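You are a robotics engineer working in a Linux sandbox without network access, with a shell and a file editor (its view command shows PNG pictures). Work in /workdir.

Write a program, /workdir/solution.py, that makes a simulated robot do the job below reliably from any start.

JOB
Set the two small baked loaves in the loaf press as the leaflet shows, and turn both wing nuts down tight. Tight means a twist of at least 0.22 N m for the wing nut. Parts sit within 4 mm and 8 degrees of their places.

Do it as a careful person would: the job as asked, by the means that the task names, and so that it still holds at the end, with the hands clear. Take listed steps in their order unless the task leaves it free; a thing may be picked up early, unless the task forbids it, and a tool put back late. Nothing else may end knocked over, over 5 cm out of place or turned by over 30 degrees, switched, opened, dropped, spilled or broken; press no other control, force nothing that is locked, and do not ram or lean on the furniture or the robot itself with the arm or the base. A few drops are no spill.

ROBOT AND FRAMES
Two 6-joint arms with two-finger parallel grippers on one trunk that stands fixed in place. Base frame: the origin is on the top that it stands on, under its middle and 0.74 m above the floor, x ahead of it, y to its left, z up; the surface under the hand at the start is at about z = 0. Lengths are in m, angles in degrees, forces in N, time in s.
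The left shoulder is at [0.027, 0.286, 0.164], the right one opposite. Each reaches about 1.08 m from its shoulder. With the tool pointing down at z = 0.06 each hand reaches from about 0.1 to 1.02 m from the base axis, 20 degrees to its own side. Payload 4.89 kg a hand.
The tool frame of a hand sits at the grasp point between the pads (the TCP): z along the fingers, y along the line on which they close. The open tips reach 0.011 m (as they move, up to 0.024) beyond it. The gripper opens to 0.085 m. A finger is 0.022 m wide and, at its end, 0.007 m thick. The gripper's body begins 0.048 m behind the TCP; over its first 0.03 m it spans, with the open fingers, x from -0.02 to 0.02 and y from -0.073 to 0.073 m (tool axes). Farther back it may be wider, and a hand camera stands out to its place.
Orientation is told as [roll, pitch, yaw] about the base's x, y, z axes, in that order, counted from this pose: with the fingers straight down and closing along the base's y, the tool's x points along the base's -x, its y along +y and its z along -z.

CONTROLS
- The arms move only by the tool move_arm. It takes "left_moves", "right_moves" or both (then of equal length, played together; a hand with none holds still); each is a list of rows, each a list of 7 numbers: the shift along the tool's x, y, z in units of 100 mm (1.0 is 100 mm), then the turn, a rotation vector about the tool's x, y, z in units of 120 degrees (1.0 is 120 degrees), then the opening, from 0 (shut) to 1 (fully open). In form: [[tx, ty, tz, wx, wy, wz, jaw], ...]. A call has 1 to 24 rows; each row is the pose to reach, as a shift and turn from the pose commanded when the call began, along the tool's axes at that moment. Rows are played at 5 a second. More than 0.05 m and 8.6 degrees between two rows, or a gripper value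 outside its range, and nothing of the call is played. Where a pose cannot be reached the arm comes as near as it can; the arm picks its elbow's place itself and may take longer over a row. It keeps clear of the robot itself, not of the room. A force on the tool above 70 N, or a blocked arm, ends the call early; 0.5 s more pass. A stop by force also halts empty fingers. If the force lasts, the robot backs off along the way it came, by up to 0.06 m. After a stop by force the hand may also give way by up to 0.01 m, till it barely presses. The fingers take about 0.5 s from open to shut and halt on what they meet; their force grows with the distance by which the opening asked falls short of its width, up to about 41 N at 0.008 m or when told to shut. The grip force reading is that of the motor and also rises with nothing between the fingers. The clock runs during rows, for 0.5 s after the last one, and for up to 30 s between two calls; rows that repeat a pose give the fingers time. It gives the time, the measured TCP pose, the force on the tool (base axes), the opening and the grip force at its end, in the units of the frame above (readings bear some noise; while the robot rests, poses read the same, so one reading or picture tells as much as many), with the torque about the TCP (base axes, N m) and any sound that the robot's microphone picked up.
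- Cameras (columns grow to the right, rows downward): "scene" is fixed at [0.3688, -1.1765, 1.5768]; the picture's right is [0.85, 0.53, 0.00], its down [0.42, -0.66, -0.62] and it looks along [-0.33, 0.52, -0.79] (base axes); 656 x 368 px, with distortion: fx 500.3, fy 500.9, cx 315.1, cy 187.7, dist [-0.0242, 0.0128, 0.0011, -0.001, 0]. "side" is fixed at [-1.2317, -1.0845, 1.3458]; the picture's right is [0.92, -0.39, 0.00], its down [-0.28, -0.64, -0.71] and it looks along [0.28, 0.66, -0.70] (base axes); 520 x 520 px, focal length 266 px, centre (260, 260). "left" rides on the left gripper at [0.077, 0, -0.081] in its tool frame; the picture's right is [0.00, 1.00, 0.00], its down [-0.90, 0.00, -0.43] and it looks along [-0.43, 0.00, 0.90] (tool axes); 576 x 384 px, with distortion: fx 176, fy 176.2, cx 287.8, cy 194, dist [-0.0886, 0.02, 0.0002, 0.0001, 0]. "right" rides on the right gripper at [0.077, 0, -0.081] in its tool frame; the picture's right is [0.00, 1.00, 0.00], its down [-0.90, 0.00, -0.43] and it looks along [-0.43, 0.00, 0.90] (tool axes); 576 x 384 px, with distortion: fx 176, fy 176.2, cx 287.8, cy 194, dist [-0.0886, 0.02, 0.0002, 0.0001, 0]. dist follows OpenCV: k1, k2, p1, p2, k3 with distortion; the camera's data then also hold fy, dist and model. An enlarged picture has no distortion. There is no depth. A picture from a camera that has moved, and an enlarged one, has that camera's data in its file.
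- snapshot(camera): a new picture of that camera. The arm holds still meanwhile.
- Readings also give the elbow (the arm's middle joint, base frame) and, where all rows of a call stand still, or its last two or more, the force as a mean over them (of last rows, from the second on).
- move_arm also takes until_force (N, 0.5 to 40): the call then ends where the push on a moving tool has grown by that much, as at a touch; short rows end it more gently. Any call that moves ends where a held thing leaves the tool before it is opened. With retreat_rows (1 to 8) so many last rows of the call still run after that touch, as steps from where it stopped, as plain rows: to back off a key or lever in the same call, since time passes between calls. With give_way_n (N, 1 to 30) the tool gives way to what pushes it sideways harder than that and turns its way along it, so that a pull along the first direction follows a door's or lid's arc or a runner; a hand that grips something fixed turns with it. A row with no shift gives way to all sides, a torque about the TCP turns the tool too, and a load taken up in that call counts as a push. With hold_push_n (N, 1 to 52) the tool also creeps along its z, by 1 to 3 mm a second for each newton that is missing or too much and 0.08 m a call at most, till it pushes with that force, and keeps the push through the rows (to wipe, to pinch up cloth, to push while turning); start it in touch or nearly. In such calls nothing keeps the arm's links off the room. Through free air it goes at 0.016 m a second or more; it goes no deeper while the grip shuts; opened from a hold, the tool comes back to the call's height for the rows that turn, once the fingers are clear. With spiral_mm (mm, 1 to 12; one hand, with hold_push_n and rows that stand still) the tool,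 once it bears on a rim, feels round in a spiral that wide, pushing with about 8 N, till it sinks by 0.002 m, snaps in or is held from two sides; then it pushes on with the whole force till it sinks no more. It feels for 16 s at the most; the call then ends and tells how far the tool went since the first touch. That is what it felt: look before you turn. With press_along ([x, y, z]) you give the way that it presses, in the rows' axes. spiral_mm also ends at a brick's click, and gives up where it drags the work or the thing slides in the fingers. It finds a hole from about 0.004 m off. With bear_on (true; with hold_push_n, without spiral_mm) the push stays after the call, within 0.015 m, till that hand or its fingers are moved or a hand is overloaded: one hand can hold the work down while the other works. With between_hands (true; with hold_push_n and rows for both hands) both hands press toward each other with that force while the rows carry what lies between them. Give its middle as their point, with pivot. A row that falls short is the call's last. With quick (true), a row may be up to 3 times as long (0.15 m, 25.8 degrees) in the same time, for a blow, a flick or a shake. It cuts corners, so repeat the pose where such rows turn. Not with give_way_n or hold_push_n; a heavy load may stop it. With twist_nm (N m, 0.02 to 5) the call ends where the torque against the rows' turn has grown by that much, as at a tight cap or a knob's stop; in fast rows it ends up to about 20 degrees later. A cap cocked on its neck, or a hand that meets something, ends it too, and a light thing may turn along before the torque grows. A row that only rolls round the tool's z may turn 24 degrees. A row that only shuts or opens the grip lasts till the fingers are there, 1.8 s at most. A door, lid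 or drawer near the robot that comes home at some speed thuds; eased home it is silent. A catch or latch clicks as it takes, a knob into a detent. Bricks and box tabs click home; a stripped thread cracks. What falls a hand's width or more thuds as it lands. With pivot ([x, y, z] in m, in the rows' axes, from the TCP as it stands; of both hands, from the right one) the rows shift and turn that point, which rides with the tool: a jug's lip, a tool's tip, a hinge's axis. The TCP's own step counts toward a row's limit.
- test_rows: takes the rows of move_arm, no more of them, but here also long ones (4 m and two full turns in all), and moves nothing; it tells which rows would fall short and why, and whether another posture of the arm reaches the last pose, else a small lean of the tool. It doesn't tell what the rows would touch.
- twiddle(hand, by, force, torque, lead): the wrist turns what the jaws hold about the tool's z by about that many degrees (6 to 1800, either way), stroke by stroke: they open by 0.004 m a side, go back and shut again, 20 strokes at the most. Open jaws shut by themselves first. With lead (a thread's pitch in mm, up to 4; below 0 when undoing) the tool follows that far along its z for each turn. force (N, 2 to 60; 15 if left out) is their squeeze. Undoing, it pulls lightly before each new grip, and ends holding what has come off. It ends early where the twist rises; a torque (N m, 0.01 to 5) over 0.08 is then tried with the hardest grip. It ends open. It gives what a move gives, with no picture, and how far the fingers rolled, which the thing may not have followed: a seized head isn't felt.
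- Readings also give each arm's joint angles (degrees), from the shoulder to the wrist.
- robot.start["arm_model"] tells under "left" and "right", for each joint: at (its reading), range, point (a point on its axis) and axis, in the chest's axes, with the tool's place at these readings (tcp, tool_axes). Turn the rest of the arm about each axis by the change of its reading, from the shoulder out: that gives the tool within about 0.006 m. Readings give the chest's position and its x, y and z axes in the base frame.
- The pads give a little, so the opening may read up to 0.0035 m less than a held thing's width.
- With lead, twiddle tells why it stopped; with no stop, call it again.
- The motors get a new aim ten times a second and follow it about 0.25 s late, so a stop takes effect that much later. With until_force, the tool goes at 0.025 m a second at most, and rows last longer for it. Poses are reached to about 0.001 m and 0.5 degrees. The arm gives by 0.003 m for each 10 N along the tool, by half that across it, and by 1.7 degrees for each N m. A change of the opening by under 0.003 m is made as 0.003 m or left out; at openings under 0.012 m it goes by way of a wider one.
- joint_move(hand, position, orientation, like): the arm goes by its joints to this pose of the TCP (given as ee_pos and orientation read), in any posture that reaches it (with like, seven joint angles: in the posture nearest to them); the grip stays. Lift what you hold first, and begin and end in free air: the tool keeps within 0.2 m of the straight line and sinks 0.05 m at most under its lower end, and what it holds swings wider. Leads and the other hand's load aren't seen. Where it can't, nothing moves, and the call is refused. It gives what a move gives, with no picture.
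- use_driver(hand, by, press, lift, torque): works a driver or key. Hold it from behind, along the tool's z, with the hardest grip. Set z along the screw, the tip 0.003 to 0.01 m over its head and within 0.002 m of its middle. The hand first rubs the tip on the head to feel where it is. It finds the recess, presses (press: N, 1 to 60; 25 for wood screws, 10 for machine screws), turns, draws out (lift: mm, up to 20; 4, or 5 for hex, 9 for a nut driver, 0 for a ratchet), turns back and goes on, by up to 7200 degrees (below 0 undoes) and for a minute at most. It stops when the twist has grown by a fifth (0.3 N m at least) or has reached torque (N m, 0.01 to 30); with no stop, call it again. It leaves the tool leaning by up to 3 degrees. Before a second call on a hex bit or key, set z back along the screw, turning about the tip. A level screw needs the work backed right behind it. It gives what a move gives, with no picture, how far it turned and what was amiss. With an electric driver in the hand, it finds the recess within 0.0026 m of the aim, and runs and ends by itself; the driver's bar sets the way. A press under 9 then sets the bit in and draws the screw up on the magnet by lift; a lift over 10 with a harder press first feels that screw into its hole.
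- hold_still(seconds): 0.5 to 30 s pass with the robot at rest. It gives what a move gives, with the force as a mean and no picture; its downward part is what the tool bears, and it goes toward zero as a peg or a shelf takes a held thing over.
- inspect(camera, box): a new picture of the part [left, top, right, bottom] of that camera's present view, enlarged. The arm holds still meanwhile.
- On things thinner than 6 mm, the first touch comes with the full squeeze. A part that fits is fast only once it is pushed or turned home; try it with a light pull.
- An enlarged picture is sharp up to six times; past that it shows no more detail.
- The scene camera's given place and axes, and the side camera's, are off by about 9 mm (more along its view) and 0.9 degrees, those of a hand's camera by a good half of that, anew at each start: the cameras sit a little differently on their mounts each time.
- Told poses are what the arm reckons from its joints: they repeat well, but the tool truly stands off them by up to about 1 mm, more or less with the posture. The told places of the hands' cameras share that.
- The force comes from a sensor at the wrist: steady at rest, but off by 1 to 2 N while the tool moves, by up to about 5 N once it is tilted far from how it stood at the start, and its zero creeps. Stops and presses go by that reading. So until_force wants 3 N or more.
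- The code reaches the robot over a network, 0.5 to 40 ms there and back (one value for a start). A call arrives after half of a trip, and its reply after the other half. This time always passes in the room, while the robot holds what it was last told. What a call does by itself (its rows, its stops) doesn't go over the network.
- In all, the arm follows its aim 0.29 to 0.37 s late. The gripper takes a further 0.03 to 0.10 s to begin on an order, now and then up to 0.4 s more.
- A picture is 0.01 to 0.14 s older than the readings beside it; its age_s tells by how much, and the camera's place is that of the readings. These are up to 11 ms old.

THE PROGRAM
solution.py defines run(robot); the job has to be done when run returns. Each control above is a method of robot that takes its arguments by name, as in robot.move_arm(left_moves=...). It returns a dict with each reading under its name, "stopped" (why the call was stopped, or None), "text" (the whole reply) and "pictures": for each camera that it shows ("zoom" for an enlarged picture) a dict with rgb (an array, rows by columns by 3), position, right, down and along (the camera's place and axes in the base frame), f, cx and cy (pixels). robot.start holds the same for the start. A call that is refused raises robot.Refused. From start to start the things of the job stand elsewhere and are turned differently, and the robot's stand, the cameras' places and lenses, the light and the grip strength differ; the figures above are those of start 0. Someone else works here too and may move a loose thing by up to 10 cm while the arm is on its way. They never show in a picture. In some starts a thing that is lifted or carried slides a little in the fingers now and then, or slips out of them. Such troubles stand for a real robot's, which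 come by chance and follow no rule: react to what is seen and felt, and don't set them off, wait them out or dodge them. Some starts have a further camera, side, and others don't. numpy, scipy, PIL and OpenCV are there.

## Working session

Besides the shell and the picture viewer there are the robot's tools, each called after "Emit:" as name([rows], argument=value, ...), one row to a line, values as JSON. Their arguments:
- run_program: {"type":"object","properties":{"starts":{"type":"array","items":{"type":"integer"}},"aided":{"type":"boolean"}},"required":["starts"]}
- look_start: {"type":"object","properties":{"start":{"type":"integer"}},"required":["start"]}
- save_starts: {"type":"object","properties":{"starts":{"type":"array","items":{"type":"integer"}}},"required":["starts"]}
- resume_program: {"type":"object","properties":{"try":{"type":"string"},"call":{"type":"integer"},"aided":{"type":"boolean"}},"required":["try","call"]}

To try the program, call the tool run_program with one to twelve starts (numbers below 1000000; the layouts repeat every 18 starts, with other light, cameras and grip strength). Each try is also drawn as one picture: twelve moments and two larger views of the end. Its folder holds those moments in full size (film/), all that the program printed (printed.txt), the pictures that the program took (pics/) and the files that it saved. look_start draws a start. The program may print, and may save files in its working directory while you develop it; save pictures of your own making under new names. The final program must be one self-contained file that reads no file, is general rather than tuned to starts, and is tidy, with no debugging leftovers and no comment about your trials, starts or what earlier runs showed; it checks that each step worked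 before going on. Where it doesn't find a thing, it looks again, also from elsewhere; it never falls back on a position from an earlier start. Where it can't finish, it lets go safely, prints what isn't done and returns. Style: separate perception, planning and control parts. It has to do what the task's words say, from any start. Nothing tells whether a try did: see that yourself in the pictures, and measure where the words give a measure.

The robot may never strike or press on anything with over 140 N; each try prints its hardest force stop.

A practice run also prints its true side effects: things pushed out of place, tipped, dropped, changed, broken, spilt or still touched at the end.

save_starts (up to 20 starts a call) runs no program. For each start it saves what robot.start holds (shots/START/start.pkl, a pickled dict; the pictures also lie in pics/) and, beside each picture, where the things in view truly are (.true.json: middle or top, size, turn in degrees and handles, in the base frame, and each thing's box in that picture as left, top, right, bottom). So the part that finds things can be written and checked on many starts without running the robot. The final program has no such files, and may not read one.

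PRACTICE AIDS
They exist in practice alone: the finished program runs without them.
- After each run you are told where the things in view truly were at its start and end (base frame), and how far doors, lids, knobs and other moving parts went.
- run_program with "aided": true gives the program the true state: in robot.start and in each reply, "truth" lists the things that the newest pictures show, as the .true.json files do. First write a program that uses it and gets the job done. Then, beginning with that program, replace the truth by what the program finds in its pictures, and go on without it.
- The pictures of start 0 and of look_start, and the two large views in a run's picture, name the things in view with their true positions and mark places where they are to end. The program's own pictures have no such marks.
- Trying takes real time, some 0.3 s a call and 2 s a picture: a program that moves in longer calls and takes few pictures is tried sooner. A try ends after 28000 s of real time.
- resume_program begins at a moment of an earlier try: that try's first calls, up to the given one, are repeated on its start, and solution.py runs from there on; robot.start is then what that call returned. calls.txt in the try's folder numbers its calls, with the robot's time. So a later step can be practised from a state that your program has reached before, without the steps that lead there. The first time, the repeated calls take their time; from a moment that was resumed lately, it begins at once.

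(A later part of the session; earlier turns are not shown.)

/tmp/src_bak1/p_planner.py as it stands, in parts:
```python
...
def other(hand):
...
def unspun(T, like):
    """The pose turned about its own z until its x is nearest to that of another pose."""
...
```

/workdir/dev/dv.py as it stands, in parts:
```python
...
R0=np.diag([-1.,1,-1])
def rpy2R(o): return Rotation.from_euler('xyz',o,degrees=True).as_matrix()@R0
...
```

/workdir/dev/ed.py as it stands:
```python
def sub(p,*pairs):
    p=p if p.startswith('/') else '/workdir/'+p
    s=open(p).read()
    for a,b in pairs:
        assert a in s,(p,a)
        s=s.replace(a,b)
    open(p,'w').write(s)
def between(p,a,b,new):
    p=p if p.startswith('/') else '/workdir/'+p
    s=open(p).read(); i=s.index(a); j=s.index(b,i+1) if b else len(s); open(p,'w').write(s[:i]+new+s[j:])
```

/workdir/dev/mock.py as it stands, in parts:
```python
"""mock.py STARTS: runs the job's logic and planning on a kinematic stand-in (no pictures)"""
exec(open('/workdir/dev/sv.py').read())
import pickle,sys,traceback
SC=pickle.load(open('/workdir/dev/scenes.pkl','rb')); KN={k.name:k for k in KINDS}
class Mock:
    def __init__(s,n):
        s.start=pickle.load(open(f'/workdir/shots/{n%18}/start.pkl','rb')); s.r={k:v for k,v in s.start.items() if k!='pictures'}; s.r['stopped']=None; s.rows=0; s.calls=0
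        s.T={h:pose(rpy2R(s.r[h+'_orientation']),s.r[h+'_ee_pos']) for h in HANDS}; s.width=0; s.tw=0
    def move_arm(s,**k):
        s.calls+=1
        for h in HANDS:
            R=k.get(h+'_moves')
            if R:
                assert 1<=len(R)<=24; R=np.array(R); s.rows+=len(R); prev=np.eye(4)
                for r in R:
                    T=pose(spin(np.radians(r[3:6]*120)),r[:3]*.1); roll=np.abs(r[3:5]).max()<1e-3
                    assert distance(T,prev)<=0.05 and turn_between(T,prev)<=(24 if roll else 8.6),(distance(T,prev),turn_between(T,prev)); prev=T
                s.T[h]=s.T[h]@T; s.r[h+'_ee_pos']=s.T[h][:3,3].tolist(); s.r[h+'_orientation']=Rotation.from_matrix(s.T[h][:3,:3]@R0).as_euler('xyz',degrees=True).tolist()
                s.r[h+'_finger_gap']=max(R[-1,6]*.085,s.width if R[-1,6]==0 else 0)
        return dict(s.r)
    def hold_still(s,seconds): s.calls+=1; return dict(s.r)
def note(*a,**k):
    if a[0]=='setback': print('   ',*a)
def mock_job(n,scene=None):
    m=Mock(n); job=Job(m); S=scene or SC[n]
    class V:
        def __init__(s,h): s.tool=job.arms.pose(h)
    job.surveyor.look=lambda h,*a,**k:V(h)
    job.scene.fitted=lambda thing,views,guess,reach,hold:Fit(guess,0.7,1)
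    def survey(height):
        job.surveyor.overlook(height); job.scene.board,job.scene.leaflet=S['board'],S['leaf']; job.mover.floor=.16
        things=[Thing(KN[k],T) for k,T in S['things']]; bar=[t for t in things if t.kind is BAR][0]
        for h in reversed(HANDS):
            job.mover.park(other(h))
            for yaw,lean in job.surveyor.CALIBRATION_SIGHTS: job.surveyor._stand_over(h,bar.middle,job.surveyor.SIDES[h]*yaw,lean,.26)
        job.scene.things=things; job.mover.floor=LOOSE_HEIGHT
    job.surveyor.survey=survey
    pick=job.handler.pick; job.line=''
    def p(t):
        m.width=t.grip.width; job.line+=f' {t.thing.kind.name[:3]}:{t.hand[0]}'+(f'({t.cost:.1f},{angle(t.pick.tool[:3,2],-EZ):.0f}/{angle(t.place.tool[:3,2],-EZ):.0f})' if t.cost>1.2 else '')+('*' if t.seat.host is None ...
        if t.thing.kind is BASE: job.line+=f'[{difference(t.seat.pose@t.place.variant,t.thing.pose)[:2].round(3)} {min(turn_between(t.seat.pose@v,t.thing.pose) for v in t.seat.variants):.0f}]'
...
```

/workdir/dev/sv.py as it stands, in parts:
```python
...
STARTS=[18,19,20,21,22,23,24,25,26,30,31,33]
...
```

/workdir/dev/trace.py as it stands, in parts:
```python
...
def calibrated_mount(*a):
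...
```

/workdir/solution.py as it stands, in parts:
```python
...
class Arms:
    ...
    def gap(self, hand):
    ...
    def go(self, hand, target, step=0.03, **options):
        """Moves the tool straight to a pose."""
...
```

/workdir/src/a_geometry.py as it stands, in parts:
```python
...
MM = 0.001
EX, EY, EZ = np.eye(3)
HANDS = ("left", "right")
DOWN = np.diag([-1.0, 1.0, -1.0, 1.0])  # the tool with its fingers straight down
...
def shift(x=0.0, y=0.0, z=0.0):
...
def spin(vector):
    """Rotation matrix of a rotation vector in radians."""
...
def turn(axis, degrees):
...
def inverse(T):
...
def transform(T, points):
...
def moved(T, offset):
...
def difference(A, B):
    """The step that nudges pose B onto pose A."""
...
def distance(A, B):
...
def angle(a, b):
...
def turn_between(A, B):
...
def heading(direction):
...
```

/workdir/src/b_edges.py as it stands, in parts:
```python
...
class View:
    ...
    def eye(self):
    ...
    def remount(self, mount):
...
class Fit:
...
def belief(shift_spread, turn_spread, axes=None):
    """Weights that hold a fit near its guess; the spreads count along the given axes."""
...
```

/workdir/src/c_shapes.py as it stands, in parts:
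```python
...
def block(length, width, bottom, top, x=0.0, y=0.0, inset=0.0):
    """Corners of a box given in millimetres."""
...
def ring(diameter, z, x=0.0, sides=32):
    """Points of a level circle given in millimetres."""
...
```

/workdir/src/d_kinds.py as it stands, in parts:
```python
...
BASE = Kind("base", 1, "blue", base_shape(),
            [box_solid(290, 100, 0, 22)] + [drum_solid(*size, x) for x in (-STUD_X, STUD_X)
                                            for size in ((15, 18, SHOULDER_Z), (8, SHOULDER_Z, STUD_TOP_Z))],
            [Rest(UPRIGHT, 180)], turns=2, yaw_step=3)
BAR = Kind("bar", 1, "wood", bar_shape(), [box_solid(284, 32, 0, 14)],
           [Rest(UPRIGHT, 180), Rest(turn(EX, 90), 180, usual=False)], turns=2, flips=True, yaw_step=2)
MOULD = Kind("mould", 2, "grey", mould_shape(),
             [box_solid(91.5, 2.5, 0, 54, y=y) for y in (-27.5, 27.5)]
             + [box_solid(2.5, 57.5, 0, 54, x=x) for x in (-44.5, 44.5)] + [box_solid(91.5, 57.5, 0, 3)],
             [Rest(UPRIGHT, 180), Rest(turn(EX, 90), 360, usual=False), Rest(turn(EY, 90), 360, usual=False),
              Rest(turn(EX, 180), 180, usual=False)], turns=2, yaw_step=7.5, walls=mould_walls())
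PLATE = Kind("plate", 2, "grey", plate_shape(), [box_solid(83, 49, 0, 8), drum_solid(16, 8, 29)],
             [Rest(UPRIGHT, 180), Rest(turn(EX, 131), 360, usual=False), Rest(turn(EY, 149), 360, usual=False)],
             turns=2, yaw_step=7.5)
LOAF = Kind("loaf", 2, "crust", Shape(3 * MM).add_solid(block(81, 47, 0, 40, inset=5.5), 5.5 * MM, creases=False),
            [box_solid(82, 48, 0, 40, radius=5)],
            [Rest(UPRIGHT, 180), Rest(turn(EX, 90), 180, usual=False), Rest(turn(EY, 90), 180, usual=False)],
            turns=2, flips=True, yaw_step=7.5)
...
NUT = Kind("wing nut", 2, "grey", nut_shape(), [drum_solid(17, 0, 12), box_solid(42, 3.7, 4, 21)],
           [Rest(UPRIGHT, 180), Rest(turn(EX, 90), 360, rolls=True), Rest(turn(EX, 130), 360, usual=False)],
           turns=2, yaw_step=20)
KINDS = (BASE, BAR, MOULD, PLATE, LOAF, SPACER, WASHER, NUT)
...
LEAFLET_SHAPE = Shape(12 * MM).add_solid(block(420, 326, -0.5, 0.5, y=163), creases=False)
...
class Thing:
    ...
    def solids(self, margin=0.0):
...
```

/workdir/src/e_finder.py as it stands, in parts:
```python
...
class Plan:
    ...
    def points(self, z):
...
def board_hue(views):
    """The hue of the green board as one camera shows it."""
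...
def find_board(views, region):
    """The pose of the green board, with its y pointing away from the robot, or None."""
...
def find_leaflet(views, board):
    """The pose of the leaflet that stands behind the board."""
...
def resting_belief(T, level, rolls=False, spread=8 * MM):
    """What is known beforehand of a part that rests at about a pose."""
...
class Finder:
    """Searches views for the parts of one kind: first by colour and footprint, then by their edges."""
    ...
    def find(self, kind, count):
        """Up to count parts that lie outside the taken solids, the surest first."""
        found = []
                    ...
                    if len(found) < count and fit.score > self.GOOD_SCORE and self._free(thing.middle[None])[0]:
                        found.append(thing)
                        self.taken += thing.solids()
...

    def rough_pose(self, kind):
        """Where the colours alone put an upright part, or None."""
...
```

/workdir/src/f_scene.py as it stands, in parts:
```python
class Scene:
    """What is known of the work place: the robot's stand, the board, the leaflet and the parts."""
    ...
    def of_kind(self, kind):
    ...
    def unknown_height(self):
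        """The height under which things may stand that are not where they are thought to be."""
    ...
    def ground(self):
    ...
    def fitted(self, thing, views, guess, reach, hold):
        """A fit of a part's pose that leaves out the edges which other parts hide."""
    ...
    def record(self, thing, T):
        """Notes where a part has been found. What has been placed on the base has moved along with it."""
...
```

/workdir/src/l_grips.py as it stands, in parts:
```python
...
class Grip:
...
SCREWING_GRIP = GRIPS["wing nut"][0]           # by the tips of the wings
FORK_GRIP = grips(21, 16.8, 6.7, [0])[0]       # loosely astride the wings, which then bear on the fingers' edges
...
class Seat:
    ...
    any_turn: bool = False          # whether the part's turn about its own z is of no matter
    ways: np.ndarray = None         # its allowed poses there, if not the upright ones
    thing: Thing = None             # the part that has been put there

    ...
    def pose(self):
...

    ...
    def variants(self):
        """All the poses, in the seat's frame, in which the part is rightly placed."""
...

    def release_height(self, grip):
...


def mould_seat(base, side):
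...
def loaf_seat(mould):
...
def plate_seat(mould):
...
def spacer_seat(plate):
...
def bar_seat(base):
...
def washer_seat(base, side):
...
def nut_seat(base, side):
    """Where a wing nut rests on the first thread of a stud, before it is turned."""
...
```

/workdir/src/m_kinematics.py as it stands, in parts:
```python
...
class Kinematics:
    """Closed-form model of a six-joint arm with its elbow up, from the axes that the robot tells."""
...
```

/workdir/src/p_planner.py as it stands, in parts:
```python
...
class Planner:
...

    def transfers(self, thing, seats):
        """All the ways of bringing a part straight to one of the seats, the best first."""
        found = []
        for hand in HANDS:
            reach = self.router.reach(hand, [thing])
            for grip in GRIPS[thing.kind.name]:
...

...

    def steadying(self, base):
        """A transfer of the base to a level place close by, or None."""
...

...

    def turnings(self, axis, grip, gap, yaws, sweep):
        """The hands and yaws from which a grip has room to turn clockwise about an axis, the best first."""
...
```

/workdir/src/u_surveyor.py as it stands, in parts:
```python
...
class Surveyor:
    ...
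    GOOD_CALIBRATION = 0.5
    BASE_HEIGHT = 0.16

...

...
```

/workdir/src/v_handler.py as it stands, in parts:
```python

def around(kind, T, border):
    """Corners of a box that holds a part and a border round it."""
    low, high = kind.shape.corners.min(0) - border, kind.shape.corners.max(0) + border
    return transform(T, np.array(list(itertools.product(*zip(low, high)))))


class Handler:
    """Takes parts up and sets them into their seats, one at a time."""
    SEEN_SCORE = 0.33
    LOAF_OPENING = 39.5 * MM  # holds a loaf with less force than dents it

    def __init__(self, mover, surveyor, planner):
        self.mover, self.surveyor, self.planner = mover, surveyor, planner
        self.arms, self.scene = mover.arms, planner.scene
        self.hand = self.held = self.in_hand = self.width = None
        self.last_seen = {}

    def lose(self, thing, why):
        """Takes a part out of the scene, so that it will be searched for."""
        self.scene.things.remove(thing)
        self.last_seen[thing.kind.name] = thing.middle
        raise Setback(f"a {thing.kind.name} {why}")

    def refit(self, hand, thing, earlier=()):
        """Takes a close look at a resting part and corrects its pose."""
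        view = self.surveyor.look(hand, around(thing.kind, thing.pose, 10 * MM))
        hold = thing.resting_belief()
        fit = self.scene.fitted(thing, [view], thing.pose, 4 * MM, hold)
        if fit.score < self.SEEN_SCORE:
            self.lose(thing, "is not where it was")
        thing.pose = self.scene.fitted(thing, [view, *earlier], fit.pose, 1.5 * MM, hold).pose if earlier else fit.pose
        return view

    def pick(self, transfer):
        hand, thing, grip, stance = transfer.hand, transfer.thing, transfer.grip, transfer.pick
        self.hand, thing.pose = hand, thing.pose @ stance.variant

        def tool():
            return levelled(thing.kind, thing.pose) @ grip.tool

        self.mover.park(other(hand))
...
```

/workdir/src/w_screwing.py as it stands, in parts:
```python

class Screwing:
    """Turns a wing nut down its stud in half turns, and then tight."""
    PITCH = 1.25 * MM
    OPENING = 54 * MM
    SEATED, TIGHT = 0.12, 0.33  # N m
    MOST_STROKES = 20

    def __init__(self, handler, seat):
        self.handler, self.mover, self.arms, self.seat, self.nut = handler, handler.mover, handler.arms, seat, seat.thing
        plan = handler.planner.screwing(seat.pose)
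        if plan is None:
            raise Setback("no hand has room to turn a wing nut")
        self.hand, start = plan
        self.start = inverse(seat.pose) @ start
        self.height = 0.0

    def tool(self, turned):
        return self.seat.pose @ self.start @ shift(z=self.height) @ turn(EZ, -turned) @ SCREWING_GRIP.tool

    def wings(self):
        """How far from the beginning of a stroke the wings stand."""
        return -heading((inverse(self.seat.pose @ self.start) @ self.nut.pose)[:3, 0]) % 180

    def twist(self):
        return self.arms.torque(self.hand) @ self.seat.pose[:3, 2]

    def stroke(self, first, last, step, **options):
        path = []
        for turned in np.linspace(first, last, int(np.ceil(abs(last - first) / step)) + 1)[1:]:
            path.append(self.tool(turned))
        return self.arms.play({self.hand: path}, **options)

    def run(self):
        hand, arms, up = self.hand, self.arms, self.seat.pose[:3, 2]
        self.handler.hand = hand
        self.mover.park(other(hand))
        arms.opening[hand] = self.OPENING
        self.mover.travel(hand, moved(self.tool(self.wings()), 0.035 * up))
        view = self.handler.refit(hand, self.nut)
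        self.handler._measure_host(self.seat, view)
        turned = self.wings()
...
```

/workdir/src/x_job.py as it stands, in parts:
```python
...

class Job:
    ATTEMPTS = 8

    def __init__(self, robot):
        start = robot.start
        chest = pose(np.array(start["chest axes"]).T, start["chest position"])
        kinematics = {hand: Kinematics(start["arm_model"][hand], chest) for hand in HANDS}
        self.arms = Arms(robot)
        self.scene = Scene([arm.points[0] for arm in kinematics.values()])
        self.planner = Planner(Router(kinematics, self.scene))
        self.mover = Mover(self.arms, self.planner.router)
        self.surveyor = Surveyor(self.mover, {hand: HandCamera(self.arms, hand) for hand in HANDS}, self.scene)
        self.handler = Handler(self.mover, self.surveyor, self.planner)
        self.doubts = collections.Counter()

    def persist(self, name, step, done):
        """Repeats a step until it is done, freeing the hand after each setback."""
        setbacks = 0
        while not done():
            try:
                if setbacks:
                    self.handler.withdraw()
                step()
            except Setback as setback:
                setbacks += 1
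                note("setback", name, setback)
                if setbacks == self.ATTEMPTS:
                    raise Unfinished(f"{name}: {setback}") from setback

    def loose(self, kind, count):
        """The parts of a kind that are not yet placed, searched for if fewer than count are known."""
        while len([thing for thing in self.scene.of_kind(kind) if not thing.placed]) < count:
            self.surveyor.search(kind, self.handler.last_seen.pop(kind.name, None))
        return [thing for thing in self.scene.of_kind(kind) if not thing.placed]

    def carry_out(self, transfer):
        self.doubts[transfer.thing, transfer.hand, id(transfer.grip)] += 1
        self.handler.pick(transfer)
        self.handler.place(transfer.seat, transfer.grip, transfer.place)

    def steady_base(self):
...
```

```bash
cd /workdir && python3 - <<'E'
exec(open('dev/ed.py').read())
between('src/u_surveyor.py','    BASE_HEIGHT = 0.16',None,'''    HEIGHTS = (0.4, 0.36, 0.43)

    def __init__(self, mover, cameras, scene):
        self.mover, self.cameras, self.scene = mover, cameras, scene
        self.heights = itertools.cycle(self.HEIGHTS)
        self.calibrated = False

    def look(self, hand, points, tiles=1):
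        view = self.cameras[hand].look_at(points, tiles)
        if self.scene.leaflet is not None:
            view.add_screen(LEAFLET_SHAPE, self.scene.leaflet)
        return view

    def _look_past_load(self, hand, points):
        view, load = self.look(hand, points, tiles=2), self.mover.load
        if load and load.hand == hand:
            view.add_screen(load.thing.kind.shape, view.tool @ load.in_hand)
        return view

    def overlook(self):
        """For each hand, views of its half of the table, from another height than the last time."""
        views, height = {}, next(self.heights)
        for hand, spots in self.OVERLOOKS.items():
            corners = np.array([(x, y, 0.02) for x in Scene.REGION[:2] for y in self.HALVES[hand]])
            views[hand] = []
            for x, y in spots:
                self.mover.travel(hand, shift(x, y, height) @ turn(EZ, -90 * self.SIDES[hand]) @ DOWN)
                views[hand].append(self._look_past_load(hand, corners))
            self.mover.park(hand)
        return views

    def survey(self):
        """Finds the board, calibrates both cameras on the bar, and then finds all the parts."""
        self.scene.leaflet = None
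        by_hand = self.overlook()
        views = by_hand["left"] + by_hand["right"]
        for hand in HANDS:
            self.cameras[hand].green = board_hue(by_hand[hand])
            for view in by_hand[hand]:
                view.green = self.cameras[hand].green
        self._find_furniture(views)
        bar = self._finder(views, Scene.REGION).rough_pose(BAR)
        if bar is None:
            raise Setback("the bar is not in sight")
        for hand in HANDS:
            self._calibrate(hand, bar, by_hand[hand])
        self._find_furniture(views)
        for view in views:
            view.add_screen(LEAFLET_SHAPE, self.scene.leaflet)
        self._find_lost(self.scene.things, views, Scene.REGION)
        self.calibrated = True

    def _find_furniture(self, views):
        board = find_board(views, Scene.REGION)
        if board is None:
            raise Setback("the board is not in sight")
        self.scene.board, self.scene.leaflet = board, find_leaflet(views, board)

    def _finder(self, views, region):
        for view in views:
            view.blockers = []
        return Finder(views, self.scene.ground(), region, self.scene.solids(board=False))

    def _find_lost(self, things, views, region):
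        for kind in KINDS:
            wanted = [thing for thing in things if thing.kind is kind and thing.lost and (kind is BASE or not thing.placed)]
            for thing, T in zip(wanted, self._finder(views, region).find(kind, len(wanted))):
                self.scene.record(thing, T)

    def _calibrate(self, hand, bar, overlooks):
        camera, middle = self.cameras[hand], transform(bar, BAR.middle)
        around = transform(bar, block(310, 90, 0, 14))
        self.mover.park(other(hand))
        views = []
        for yaw, lean in self.CALIBRATION_SIGHTS:
            self.stand_over(hand, middle, self.SIDES[hand] * yaw, lean, 0.26)
            views.append(self.look(hand, around))
        hold, best = belief([0.01, 0.01, 0.1 * MM], [0.05, 0.05, 3]), (None, 0.0)
        for offset in [0 * EX] + [7 * MM * sign * axis for axis in (EX, EY, EZ) for sign in (-1, 1)]:
            found = calibrated_mount(camera.told_mount, moved(camera.told_mount, offset), views + overlooks, BAR.shape, bar, hold)
            best = max(best, found, key=lambda entry: entry[1])
        if best[1] < self.GOOD_CALIBRATION:
            raise Setback(f"the {hand} camera's views do not agree")
        camera.mount = best[0]
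        for view in overlooks:
            view.remount(camera.mount)

    def stand_over(self, hand, point, yaw, lean, length):
        """Brings a camera as near to a wanted vantage as the room allows."""
        reach = self.mover.router.reach(hand, floor=self.scene.unknown_height())
        for swerve, share, extra in itertools.product((0, 30, -30, 180), (1, 0.6, 0), (0, 0.02, 0.04, 0.07)):
            T = vantage(self.cameras[hand], point, yaw + swerve, share * lean, length + extra)
            if reach.check(T[None], self.mover.arms.opening[hand])[1][0] > 8 * MM and self.mover.way(hand, T):
                return self.mover.travel(hand, T)
        raise Setback("there is no room to look from")

    def search(self, thing):
        """Looks for a lost part: round where it was last seen, and then over the whole table."""
        if thing.pose is not None:
            place, reach = thing.middle, 0.12 + thing.kind.radius
            hand = HANDS[bool(place[1] < self.scene.board[1, 3])]
            region = (place[0] - reach, place[0] + reach, place[1] - reach, place[1] + reach)
            corners = np.array([(x, y, 0.02) for x in region[:2] for y in region[2:]])
            middle = np.array([np.clip(place[0], 0.27, 0.45), np.clip(place[1], -0.3, 0.33), 0.02])
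            self.mover.park(other(hand))
            views = []
            for yaw, lean in ((-90 * self.SIDES[hand], 10), (0, -12)):
                self.stand_over(hand, middle, yaw, lean, 0.33)
                views.append(self._look_past_load(hand, corners))
            self._find_lost([thing], views, region)
        if thing.lost:
            self.refresh()
        if thing.lost:
            raise Setback(f"a {thing.kind.name} is not to be found")

    def refresh(self):
        """Looks over the whole table and finds all the loose parts anew."""
        for hand in HANDS:
            self.mover.park(hand)
        views = sum(self.overlook().values(), [])
        held = self.mover.load and self.mover.load.thing
        loose = [thing for thing in self.scene.things if thing is not held and not thing.placed]
        for thing in loose:
            self.scene.lose(thing)
        self._find_lost([self.scene.base] + loose, views, Scene.REGION)
''')
sub('src/e_finder.py',('"""Up to count parts that lie outside the taken solids, the surest first."""','"""The poses of up to count parts that lie outside the taken solids, the surest first."""'),('found.append(thing)','found.append(fit.pose)'))
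open('src/v_handler.py','w').write('''

def around(kind, T, border):
    """Corners of a box that holds a part and a border round it."""
    low, high = kind.shape.corners.min(0) - border, kind.shape.corners.max(0) + border
    return transform(T, np.array(list(itertools.product(*zip(low, high)))))


class Handler:
    """Takes parts up and sets them into their seats, one at a time."""
    SEEN_SCORE = 0.33
    LOAF_OPENING = 39.5 * MM  # holds a loaf with less force than dents it

    def __init__(self, mover, surveyor, planner):
        self.mover, self.surveyor, self.planner = mover, surveyor, planner
        self.arms, self.scene = mover.arms, planner.scene
        self.hand = None  # the one that worked last

    def lose(self, thing, why):
        self.scene.lose(thing)
        raise Setback(f"a {thing.kind.name} {why}")

    def refit(self, thing, earlier=()):
        """Takes a close look at a resting part and corrects its pose."""
        view = self.surveyor.look(self.hand, around(thing.kind, thing.pose, 10 * MM))
        hold = thing.resting_belief()
        fit = self.scene.fitted(thing, [view], thing.pose, 4 * MM, hold)
        if fit.score < self.SEEN_SCORE:
            self.lose(thing, "is not where it was")
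        thing.pose = self.scene.fitted(thing, [view, *earlier], fit.pose, 1.5 * MM, hold).pose if earlier else fit.pose
        return view

    def pick(self, transfer):
        hand, thing, grip, stance = transfer.hand, transfer.thing, transfer.grip, transfer.pick
        self.hand, thing.pose = hand, thing.pose @ stance.variant

        def tool():
            return levelled(thing.kind, thing.pose) @ grip.tool

        self.mover.park(other(hand))
        self.arms.opening[hand] = stance.opening
        self.mover.travel(hand, stance.above)
        above = self.refit(thing)
        if distance(tool(), stance.tool) > 5 * MM or turn_between(tool(), stance.tool) > 8:
            raise Setback(f"a {thing.kind.name} lies otherwise than was planned for")
        self.arms.go(hand, moved(tool(), stance.rise - 0.01 * stance.up))
        if self.mover.feel(hand, moved(tool(), 1.5 * MM * stance.up), 6, 5 * MM):
            raise Setback(f"the fingers met something on the way to a {thing.kind.name}")
        self.arms.settle(hand)
        self.refit(thing, [above])
        self.arms.go(hand, tool())
        self.arms.set_jaws(hand, self.LOAF_OPENING if thing.kind is LOAF else 0.0)
        self.mover.load = Load(hand, thing, inverse(tool()) @ thing.pose, grip.width)
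        self._check_hold()
        self.mover.slide(hand, Planner.FIRST_LIFT * EZ, 0.01)
        self._check_hold()

    def _check_hold(self):
        """Makes sure that the jaws are still on the part, and moves its record along with the hand."""
        load = self.mover.load
        load.thing.pose = self.arms.pose(load.hand) @ load.in_hand
        gone = "left the tool" in (self.arms.reading["stopped"] or "")
        if gone or (load.thing.kind is not LOAF and abs(self.arms.gap(load.hand) - load.width + MM) > 4.5 * MM):
            self.mover.load = None
            self.lose(load.thing, "is not between the fingers")

    def _measure_hold(self, view):
        """Corrects the held part's pose in the hand, also if it has slid."""
        load, tool = self.mover.load, view.tool
        thing, guess = load.thing, tool @ load.in_hand
        fit = self.scene.fitted(thing, [view], guess, 2.5 * MM, belief([1.5 * MM, 0.4 * MM, 0.5 * MM], [1.5, 2, 1.5], tool))
        loose = belief([5 * MM, 0.4 * MM, 5 * MM], [2, 8, 2], tool)
        for x, z in ((0, 0), (0, 5), (0, 10), (5, 2), (-5, 2)):
            slid = self.scene.fitted(thing, [view], moved(guess, tool[:3, :3] @ [x * MM, 0, z * MM]), 5 * MM, loose)
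            if slid.score > fit.score + 0.06:
                fit = slid
        if fit.score < self.SEEN_SCORE:
            raise Setback(f"a {thing.kind.name} is not seen to be held rightly")
        thing.pose, load.in_hand = fit.pose, inverse(tool) @ fit.pose

    def measure_host(self, seat, view):
        hold = belief([1.5 * MM, 1.5 * MM, 0.15 * MM], [0.1, 0.1, 0.5])
        fit = self.scene.fitted(seat.host, [view], seat.host.pose, 3 * MM, hold)
        if fit.score < self.SEEN_SCORE:
            self.lose(self.scene.base, "is not where it was")
        seat.host.pose = fit.pose

    def _true_grip(self, seat, planned):
        load = self.mover.load
        return Grip(inverse(unspun(load.in_hand, inverse(planned.tool)) if seat.any_turn else load.in_hand), load.width)

    def place(self, seat, planned, stance):
        """Brings the held part over a seat, lowers it in and lets it go."""
        hand, thing, grip = self.hand, self.mover.load.thing, planned
        soft = thing.kind is LOAF  # has no edges to be measured by while it is held

        def tool(height, aside=(0, 0)):
            return seat.pose @ shift(*aside, height) @ stance.variant @ grip.tool

        try:
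            self.mover.travel(hand, stance.above)
        finally:
            self._check_hold()
        for hover in (Planner.PLACE_RISE, 12 * MM if soft else 6 * MM):
            if hover < Planner.PLACE_RISE:
                self.arms.go(hand, tool(seat.entry + hover), 0.01)
                self._check_hold()
                self.arms.settle(hand)
            target = around(thing.kind, seat.pose @ stance.variant, 12 * MM)
            view = self.surveyor.look(hand, np.vstack([target, around(thing.kind, thing.pose, 8 * MM)]))
            if not soft and not seat.rough:
                self._measure_hold(view)
            if seat.host is not None:
                self.measure_host(seat, view)
            grip = self._true_grip(seat, planned)
        self.arms.go(hand, tool(seat.entry + hover))
        self._check_hold()
        release = seat.release_height(grip)
        self._insert(seat, tool, release, stance.up)
        self.arms.set_jaws(hand, grip.width + Planner.RELEASE_SPARE)
        self.mover.load = None
        thing.pose = moved(thing.pose, stance.up * min(0.0, (seat.pose @ stance.variant - thing.pose)[:3, 3] @ stance.up))
        self.mover.slide(hand, (seat.entry - release + Planner.PLACE_RISE + 0.02) * stance.up, 0.015)
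        self.arms.settle(hand)

    def _insert(self, seat, tool, release, up):
        """Lowers the held part to its height of release, feeling round for the way in where it is blocked."""
        hand = self.hand

        def height():
            return (self.arms.pose(hand) - tool(0))[:3, 3] @ up

        goal = release - 1.5 * MM * seat.firm
        for aside in [(0, 0)] + [way[:2] for size in (2.4, 4.5) for way in ring(size, 0, sides=6)]:
            if any(aside):
                self.arms.go(hand, tool(height() + 2.5 * MM, aside))
                self._check_hold()
            self.mover.feel(hand, tool(goal, aside), 4, 2 * MM)
            self._check_hold()
            if seat.host is None or height() < release + 2 * MM:
                return
        raise Setback(f"a {seat.kind.name} does not go into its place")

    def check_seat(self, seat, thing):
        """Looks whether a part sits in its seat."""
        view = self.surveyor.look(self.hand, around(thing.kind, thing.pose, 15 * MM))
        fit = self.scene.fitted(thing, [view], thing.pose, 3 * MM, belief([2 * MM, 2 * MM, 1 * MM], [2, 2, 5]))
        thing.pose = fit.pose
        if fit.score < self.SEEN_SCORE:
            self.lose(thing, "is not seen in its place")
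        offset = transform(inverse(seat.pose), thing.middle) - thing.kind.middle
        tilt = angle(thing.pose[:3, 2], seat.pose[:3, 2])
        if np.linalg.norm(offset) > 4 * MM or min(tilt, 180 - tilt) > 8:
            raise Setback(f"a {thing.kind.name} does not sit right")
        if tilt > 90:
            thing.pose = thing.pose @ thing.kind.symmetries[-1]
        thing.placed, seat.thing = True, thing

    def put_down(self):
        """Sets the held part on a free spot of the board."""
        load = self.mover.load
        thing, grip = load.thing, Grip(inverse(load.in_hand), load.width)
        self.hand = load.hand
        self.mover.park(other(load.hand))
        reach = self.mover.router.reach(load.hand, [thing])
        for rest in thing.kind.rests:
            for spot in self.planner.spots(thing, rest, np.arange(0, max(rest.period, 1), 30), 0.06)[:24] if rest.usual else ():
                stance = self.planner.leaving(reach, spot, grip)
                if stance and self.mover.way(load.hand, stance.above, [stance.tool]):
                    spot.rough = True
                    return self.place(spot, grip, stance)
        raise Setback(f"there is no room to put a {thing.kind.name} down")

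    def withdraw(self):
        """Frees the working hand after a setback."""
        hand = self.hand
        if hand is None:
            return
        if self.mover.load is None and self.arms.opening[hand] < self.arms.gap(hand) + MM:
            self.arms.set_jaws(hand, self.arms.gap(hand) + 0.012)
        if self.arms.aim[hand][2, 3] < 0.2:
            self.mover.slide(hand, 0.045 * EZ)
        self.arms.settle(hand)
        if self.mover.load:
            self._check_hold()
            if self.scene.base.lost:
                self.surveyor.search(self.scene.base)
            self.put_down()
''')
sub('src/l_grips.py',('''    ways: np.ndarray = None ''','''    rough: bool = False             # whether the part is just to be got out of the hand
    ways: np.ndarray = None '''))
open('src/w_screwing.py','w').write('''

class Screwing:
    """Turns a wing nut down its stud in half turns, and then tight."""
    PITCH = 1.25 * MM
    DROP = 7 * MM                 # from the first thread down to the washer
    OPENING = 54 * MM
    SEATED, TIGHT = 0.12, 0.55    # N m; the second is well over what the job asks, and does not yet drag the base
    MOST_STROKES, FORK_SWEEP = 16, 87

    def __init__(self, handler, seat):
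        self.handler, self.mover, self.arms = handler, handler.mover, handler.arms
        self.seat, self.nut = seat, seat.thing
        self.seated = self.tight = False

    @property
    def axis(self):
        """The frame of the nut when it is down."""
        return self.seat.pose @ shift(z=-self.DROP)

    @property
    def height(self):
        return (inverse(self.axis) @ self.nut.pose)[2, 3]

    @property
    def yaw(self):
        return heading((inverse(self.axis) @ self.nut.pose)[:3, 0])

    def step(self):
        if self.seated:
            self._tighten()
        else:
            self._run_down()

    def _tool(self, grip, yaw):
        return self.axis @ shift(z=max(self.height, 0.0)) @ turn(EZ, yaw) @ grip.tool

    def _wings_near(self, yaw):
        return yaw + (self.yaw - yaw + 90) % 180 - 90

    def _look(self):
        """Corrects the places of the base and of the nut on its stud."""
        view = self.handler.surveyor.look(self.handler.hand, around(NUT, self.nut.pose, 25 * MM))
        self.handler.measure_host(self.seat, view)
        hold = belief([0.7 * MM, 0.7 * MM, 2 * MM], [1, 1, 15])
        guesses = [self.axis @ shift(z=self.height + rise) @ turn(EZ, self.yaw + yaw) for rise in (0, 3 * MM) for yaw in range(0, 180, 20)]
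        fit = max((self.handler.scene.fitted(self.nut, [view], guess, 3 * MM, hold) for guess in guesses), key=lambda fit: fit.score)
        if fit.score < Handler.SEEN_SCORE:
            raise Setback("a wing nut is not seen on its stud")
        self.nut.pose = fit.pose

    def _stand_at_wings(self, grip, opening, yaws, sweep):
        """Brings open fingers down round the nut. Returns the yaws of the tool and of the end of its free turn."""
        frame = self.axis @ shift(z=max(self.height, 0.0))
        for hand, first in self.handler.planner.turnings(frame, grip, opening, yaws, sweep)[:12]:
            self.mover.park(other(hand))
            self.handler.hand, self.arms.opening[hand] = hand, opening
            yaw = self._wings_near(first - 89)
            above = moved(self._tool(grip, yaw), 0.035 * EZ)
            if self.mover.way(hand, above, [self._tool(grip, a) for a in [yaw, *np.linspace(first, first - sweep, 4)]]):
                break
        else:
            raise Setback("no hand has room to turn a wing nut")
        self.mover.travel(hand, above)
        self._look()
        if abs(self._wings_near(yaw) - yaw) > 15:
            raise Setback("a wing nut stands otherwise than was planned for")
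        yaw = self._wings_near(yaw)
        self.arms.go(hand, moved(self._tool(grip, yaw), 0.025 * EZ))
        if self.mover.feel(hand, self._tool(grip, yaw), 6, 5 * MM):
            raise Setback("the fingers met something on the way to a wing nut")
        return yaw, first - sweep

    def _turn(self, grip, first, last, step, **options):
        yaws = np.linspace(first, last, int(np.ceil(abs(last - first) / step)) + 2)[1:]
        return self.arms.play(self.handler.hand, [self._tool(grip, yaw) for yaw in yaws], **options)

    def _leave(self):
        self.mover.slide(self.handler.hand, 0.035 * EZ)
        self.arms.settle(self.handler.hand)
        self._look()

    def _run_down(self):
        """Turns the nut by its wing tips until it meets the washer. The first strokes press it onto the thread."""
        yaw, last = self._stand_at_wings(SCREWING_GRIP, self.OPENING, range(0, 360, 15), 180)
        hand, pressed = self.handler.hand, 2 * (self.height > self.DROP - 2.5 * MM)
        for stroke in range(self.MOST_STROKES):
            self.arms.set_jaws(hand, 0.0)
            if abs(self.arms.gap(hand) - SCREWING_GRIP.width) > 4 * MM:
                raise Setback("a wing nut is not between the fingers")
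            options = {"hold_push_n": 5} if stroke < pressed else {"twist_nm": self.SEATED}
            stopped = self._turn(SCREWING_GRIP, yaw, last, 8, **options)
            lower = max(self.height - self.PITCH * (yaw - last) / 360, 0.0)
            wings = heading((inverse(self.axis) @ self.arms.pose(hand) @ inverse(SCREWING_GRIP.tool))[:3, 0])
            self.nut.pose = self.axis @ shift(z=lower) @ turn(EZ, wings)
            self.arms.set_jaws(hand, self.OPENING)
            if stopped:
                break
            yaw = last + 180
            self._turn(SCREWING_GRIP, last, yaw, 20)
        self._leave()
        self.seated = bool(stopped) and self.height < 2 * MM
        if not self.seated:
            raise Setback("a wing nut does not come down on its washer")

    def _tighten(self):
        """Turns the nut on in small steps, with its wings between the fingers as in a fork, until it is tight."""
        yaw, last = self._stand_at_wings(FORK_GRIP, FORK_GRIP.width, (self.yaw, self.yaw + 180), self.FORK_SWEEP)
        hand = self.handler.hand
        self.arms.rest()
        zero, twist = self.arms.torque(hand)[2], 0.0
        for step in itertools.chain([24], itertools.repeat(3)):
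            if twist >= self.TIGHT or yaw - step < last or self._turn(FORK_GRIP, yaw, yaw - step, 6):
                break
            yaw, twist = yaw - step, self.arms.torque(hand)[2] - zero
        self._turn(FORK_GRIP, yaw, yaw + 18, 6)
        self._leave()
        self.tight = twist >= self.TIGHT and self.height < 2 * MM
        if not self.tight:
            self.seated = twist > self.SEATED
            raise Setback("a wing nut is not yet tight")
''')
between('src/x_job.py','class Job:',None,'''class Job:
    ATTEMPTS = 12
    TRANSFERS_TRIED = 15

    def __init__(self, robot):
        start = robot.start
        chest = pose(np.array(start["chest axes"]).T, start["chest position"])
        kinematics = {hand: Kinematics(start["arm_model"][hand], chest) for hand in HANDS}
        self.arms = Arms(robot)
        self.scene = Scene([arm.points[0] for arm in kinematics.values()])
        self.planner = Planner(Router(kinematics, self.scene))
        self.mover = Mover(self.arms, self.planner.router)
        self.surveyor = Surveyor(self.mover, {hand: HandCamera(self.arms, hand) for hand in HANDS}, self.scene)
        self.handler = Handler(self.mover, self.surveyor, self.planner)
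        self.doubts = collections.Counter()
        self.seats = {}

    def persist(self, step, done):
        """Repeats a step until it is done. After each setback it frees the hand, and now and then it looks round."""
        setbacks, shaken = 0, False
        while not done():
            try:
                if shaken:
                    self.handler.withdraw()
                    if self.surveyor.calibrated and setbacks % 3 == 0:
                        self.surveyor.refresh()
                    shaken = False
                if self.surveyor.calibrated and self.scene.base.lost:
                    self.surveyor.search(self.scene.base)
                step()
            except Setback as setback:
                setbacks, shaken = setbacks + 1, True
                print(f"Setback: {setback}.")
                if setbacks == self.ATTEMPTS:
                    raise Unfinished(setback) from setback

    def carry_out(self, transfers):
        """Carries out the first of the transfers for which there are ways, and returns it; or None."""
        transfer = next(filter(self.mover.rehearses, itertools.islice(transfers, self.TRANSFERS_TRIED)), None)
        if transfer:
            self.doubts[transfer.thing, transfer.hand, id(transfer.grip)] += 1
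            self.handler.pick(transfer)
            self.handler.place(transfer.seat, transfer.grip, transfer.place)
        return transfer

    def _steady_base(self):
        base = self.scene.base
        if not self.planner.base_is_steady(base) and self.carry_out(self.planner.steadyings(base)):
            self.handler.refit(base)
        base.placed = True

    def _fill_one(self, seats):
        empty = [seat for seat in seats if seat.thing is None]
        loose = [thing for thing in self.scene.of_kind(empty[0].kind) if not thing.placed]
        for thing in loose:
            if thing.lost:
                self.surveyor.search(thing)

        def cost(transfer):
            doubts = self.doubts[transfer.thing, transfer.hand, id(transfer.grip)]
            return transfer.cost + 0.5 * doubts + 0.2 * (transfer.hand != self.handler.hand)

        transfer = self.carry_out(sorted((transfer for thing in loose for transfer in self.planner.transfers(thing, empty)), key=cost))
        if transfer:
            self.handler.check_seat(transfer.seat, transfer.thing)
        elif not self.carry_out(transfer for thing in loose for transfer in self.planner.stagings(thing, empty)):
            raise Setback(f"no hand can take a {loose[0].kind.name} where it lies")

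    def fill(self, seats):
        """Puts a part into each of the seats."""
        self.seats[seats[0].kind.name] = seats
        self.persist(lambda: self._fill_one(seats), lambda: all(seat.thing for seat in seats))

    def placed(self, kind):
        return [seat.thing for seat in self.seats[kind.name]]

    def fasten(self):
        """Runs both nuts down before either is tightened, so that the bar comes down evenly."""
        nuts = [Screwing(self.handler, seat) for seat in self.seats[NUT.name]]
        for nut in nuts:
            self.persist(nut.step, lambda: nut.seated)
        for nut in nuts:
            self.persist(nut.step, lambda: nut.tight)

    def steps(self):
        """The leaflet's steps in their order, each with its name."""
        base, sides = self.scene.base, (-1, 1)
        return [
            ("finding the parts", lambda: self.persist(self.surveyor.survey, lambda: self.surveyor.calibrated)),
            ("setting the base level", lambda: self.persist(self._steady_base, lambda: base.placed)),
            ("the moulds", lambda: self.fill([mould_seat(base, side) for side in sides])),
            ("the loaves", lambda: self.fill([loaf_seat(mould) for mould in self.placed(MOULD)])),
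            ("the pressing plates", lambda: self.fill([plate_seat(mould) for mould in self.placed(MOULD)])),
            ("the spacers", lambda: self.fill([spacer_seat(plate) for plate in self.placed(PLATE)])),
            ("the bar", lambda: self.fill([bar_seat(base)])),
            ("the washers", lambda: self.fill([washer_seat(base, side) for side in sides])),
            ("the wing nuts", lambda: self.fill([nut_seat(base, side) for side in sides])),
            ("tightening the wing nuts", self.fasten),
        ]

    def clear_hands(self):
        """Puts down whatever is held, and takes both hands up out of the way."""
        for step in (self.handler.withdraw, *(functools.partial(self.mover.park, hand) for hand in HANDS)):
            try:
                step()
            except Setback as setback:
                print(f"While clearing the hands: {setback}.")


def run(robot):
    job = Job(robot)
    steps = job.steps()
    try:
        while steps:
            steps[0][1]()
            steps.pop(0)
        print("The loaves are in the press, and both wing nuts are tight.")
    except Unfinished as reason:
        print(f"Not done, because {reason}: {', '.join(name for name, _ in steps)}.")
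    job.clear_hands()
''')
between('src/p_planner.py','    def steadying(','    def turnings(','''    def steadyings(self, base):
        """Transfers of the base to level places close by."""
        for seat in self.spots(base, BASE.rests[0], np.arange(0, 180, 7.5), 0.035)[:30]:
            yield from (transfer for transfer in self.transfers(base, [seat])[:2] if transfer.cost < 3)

    def stagings(self, thing, seats):
        """Transfers of a part to free spots from which it can be brought to one of the seats, the best first."""
        found = []
        for rest in thing.kind.rests:
            if rest.usual and not rest.raised:
                for spot in self.spots(thing, rest, np.arange(0, max(rest.period, 1), 45), 0.09)[:8]:
                    firsts = self.transfers(thing, [spot])[:2]
                    seconds = firsts and self.transfers(Thing(thing.kind, spot.pose @ spot.variants[0]), seats)
                    found += [(first.cost + second.cost, first) for first in firsts for second in seconds[:1]]
        return [first for _, first in sorted(found, key=lambda entry: entry[0])]

''')
sub('src/p_planner.py',('''    def transfers(self, thing, seats):
        """All the ways of bringing a part straight to one of the seats, the best first."""
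        found = []
        for hand in HANDS:
            reach = self.router.reach(hand, [thing])''','''    def transfers(self, thing, seats, without=()):
        """All the ways of bringing a part straight to one of the seats, the best first."""
        found = []
        for hand in HANDS:
            reach = self.router.reach(hand, [thing, *without])'''),('spot.variants[0]), seats)','spot.variants[0]), seats, [thing])'))
open('dev/mock.py','w').write('''"""mock.py STARTS: runs the job's logic and planning on a kinematic stand-in (no pictures)"""
exec(open('/workdir/dev/sv.py').read())
import pickle,sys,traceback
SC=pickle.load(open('/workdir/dev/scenes.pkl','rb')); KN={k.name:k for k in KINDS}
class Mock:
    Refused=KeyboardInterrupt
    def __init__(s,n):
        s.start=pickle.load(open(f'/workdir/shots/{n%18}/start.pkl','rb')); s.r={k:v for k,v in s.start.items() if k!='pictures'}; s.r['stopped']=None; s.r['text']=''; s.rows=0; s.calls=0
        s.T={h:pose(rpy2R(s.r[h+'_orientation']),s.r[h+'_ee_pos']) for h in HANDS}; s.width=0; s.tw=0
    def test_rows(s,**k):
        assert all(len(v)<=24 for v in k.values()); return {'text':'every row is in reach'}
    def move_arm(s,**k):
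        s.calls+=1; s.r['stopped']=None
        for h in HANDS:
            R=k.get(h+'_moves')
            if R:
                assert 1<=len(R)<=24; R=np.array(R); s.rows+=len(R); prev=np.eye(4)
                for r in R:
                    T=pose(spin(np.radians(r[3:6]*120)),r[:3]*.1); d=(inverse(prev)@T); roll=angle(d[:3,2],EZ)<.3 and distance(T,prev)<.003
                    assert distance(T,prev)<=0.05 and turn_between(T,prev)<=(24 if roll else 8.6),(distance(T,prev),turn_between(T,prev)); prev=T
                s.T[h]=s.T[h]@T; s.r[h+'_ee_pos']=s.T[h][:3,3].tolist(); s.r[h+'_orientation']=Rotation.from_matrix(s.T[h][:3,:3]@R0).as_euler('xyz',degrees=True).tolist()
                s.r[h+'_finger_gap']=max(R[-1,6]*.085,s.width if R[-1,6]==0 else 0)
                if 'twist_nm' in k:
                    s.tw+=1
                    if s.tw%12==0: s.r['stopped']='the torque grew'
                s.r[h+'_ft_torque']=[0,0,s.r[h+'_ft_torque'][2]+.05]
        return dict(s.r)
    def hold_still(s,seconds): s.calls+=1; return dict(s.r)
def mock_job(n,scene=None):
    m=Mock(n); job=Job(m); S=scene or SC[n]
    class V:
        def __init__(s,h): s.tool=job.arms.pose(h)
        def add_screen(s,*a): pass
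    job.surveyor.look=lambda h,*a,**k:V(h)
    job.scene.fitted=lambda thing,views,guess,reach,hold:Fit(guess,0.7,1)
    def survey():
        job.surveyor.overlook(); job.scene.board,job.scene.leaflet=S['board'],S['leaf']
        bar=[T for k,T in S['things'] if k=='bar'][0]
        for h in HANDS:
            job.mover.park(other(h))
            for yaw,lean in job.surveyor.CALIBRATION_SIGHTS: job.surveyor.stand_over(h,bar[:3,3],job.surveyor.SIDES[h]*yaw,lean,.26)
        for k,T in S['things']: job.scene.record([t for t in job.scene.of_kind(KN[k]) if t.lost][0],T)
        job.surveyor.calibrated=True
    job.surveyor.survey=survey; job.surveyor.refresh=lambda:None; job.ATTEMPTS=2
    pick=job.handler.pick; job.line=''
    def p(t):
        m.width=t.grip.width; job.line+=f' {t.thing.kind.name[:3]}:{t.hand[0]}'+(f'({t.cost:.1f},{angle(t.pick.tool[:3,2],-EZ):.0f}/{angle(t.place.tool[:3,2],-EZ):.0f})' if t.cost>1.2 else '')+('*' if t.seat.host is None else '')
        if t.thing.kind is BASE: job.line+=f'[{difference(t.seat.pose@t.place.variant,t.thing.pose)[:2].round(3)} {min(turn_between(t.seat.pose@v,t.thing.pose) for v in t.seat.variants):.0f}]'
        pick(t)
    job.handler.pick=p
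    return m,job
if __name__=='__main__':
  for n in map(int,sys.argv[1:]):
    m,job=mock_job(n); t0=time.time()
    try:
        for name,step in job.steps(): step()
        job.clear_hands()
    except Unfinished as e: print('   UNFINISHED',name,e)
    except Exception: traceback.print_exc(limit=-3)
    print(n,job.line,'| rows',m.rows,'calls',m.calls,'cpu',round(time.time()-t0),flush=True)
''')
E
head -12 dev/dv.py; (python3 dev/mock.py 18 19 20 21 22 23 > /tmp/m1.txt 2>&1 &  python3 dev/mock.py 24 25 26 30 31 33 > /tmp/m2.txt 2>&1; wait); cat /tmp/m1.txt /tmp/m2.txt
```

```text
import sys; sys.path.insert(0,'/workdir/dev')
import glob
for _f in sorted(glob.glob('/workdir/src/[a-z]_*.py')): exec(compile(open(_f).read(),_f,'exec'))
from logs import *
np.set_printoptions(precision=4,suppress=True,linewidth=200)
R0=np.diag([-1.,1,-1])
def rpy2R(o): return Rotation.from_euler('xyz',o,degrees=True).as_matrix()@R0
def told(p):
    u,_,v=np.linalg.svd(np.array([p['right'],p['down'],p['along']]).T); return pose(u@v,p['position'])
def shots(L):
    prev=L[0]['reply']; out=[]
    for e in L:
Setback: the left hand finds no free way.
Setback: the left hand finds no free way.
   UNFINISHED finding the parts the left hand finds no free way
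18  | rows 0 calls 0 cpu 0
Setback: the left hand finds no free way.
Setback: the left hand finds no free way.
   UNFINISHED finding the parts the left hand finds no free way
19  | rows 0 calls 0 cpu 0
Setback: the left hand finds no free way.
Setback: the left hand finds no free way.
   UNFINISHED finding the parts the left hand finds no free way
20  | rows 0 calls 0 cpu 1
Setback: the left hand finds no free way.
Setback: the left hand finds no free way.
   UNFINISHED finding the parts the left hand finds no free way
21  | rows 0 calls 0 cpu 0
Setback: the left hand finds no free way.
Setback: the left hand finds no free way.
   UNFINISHED finding the parts the left hand finds no free way
22  | rows 0 calls 0 cpu 0
Setback: the left hand finds no free way.
Setback: the left hand finds no free way.
   UNFINISHED finding the parts the left hand finds no free way
23  | rows 0 calls 0 cpu 0
Setback: the left hand finds no free way.
Setback: the left hand finds no free way.
   UNFINISHED finding the parts the left hand finds no free way
24  | rows 0 calls 0 cpu 1
Setback: the left hand finds no free way.
Setback: the left hand finds no free way.
   UNFINISHED finding the parts the left hand finds no free way
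25  | rows 0 calls 0 cpu 1
Setback: the left hand finds no free way.
Setback: the left hand finds no free way.
   UNFINISHED finding the parts the left hand finds no free way
26  | rows 0 calls 0 cpu 1
Setback: the left hand finds no free way.
Setback: the left hand finds no free way.
   UNFINISHED finding the parts the left hand finds no free way
30  | rows 0 calls 0 cpu 0
Setback: the left hand finds no free way.
Setback: the left hand finds no free way.
   UNFINISHED finding the parts the left hand finds no free way
31  | rows 0 calls 0 cpu 0
Setback: the left hand finds no free way.
Setback: the left hand finds no free way.
   UNFINISHED finding the parts the left hand finds no free way
33  | rows 0 calls 0 cpu 0
```

```bash
cd /workdir && cat > /tmp/h.py <<'E'
import sys; sys.argv=['x']
exec(open('/workdir/dev/mock.py').read())
m,job=mock_job(18); R=job.planner.router
for hand in HANDS:
  for T in (job.arms.aim[hand],PARKED[hand],shift(.46,.23*Surveyor.SIDES[hand],.4)@turn(EZ,-90*Surveyor.SIDES[hand])@DOWN):
    r=R.reach(hand,other_pose=job.arms.aim[other(hand)]); a,c=r.check(T[None],.085); r2=Reach(r.kinematics,Room(r.room.solids,[]),0)
    print(hand,a.round(),c,r2.check(T[None],.085)[1])
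E
python3 /tmp/h.py
```

```text
left [[14.  4. 89. 93. 90. 14.]] [-0.0121] [-0.0121]
left [[  6. -21.  73.  52.  90. -84.]] [-0.0121] [-0.0121]
left [[  8.  -9.  90.  81.  90. -82.]] [-0.0121] [-0.0121]
right [[ -1.  13.  87. 100.  90.  -2.]] [-0.0121] [-0.0121]
right [[  6. -21.  73.  52.  90. -84.]] [-0.0121] [-0.0121]
right [[  8.  -9.  90.  81.  90. -82.]] [-0.0121] [-0.0121]
```

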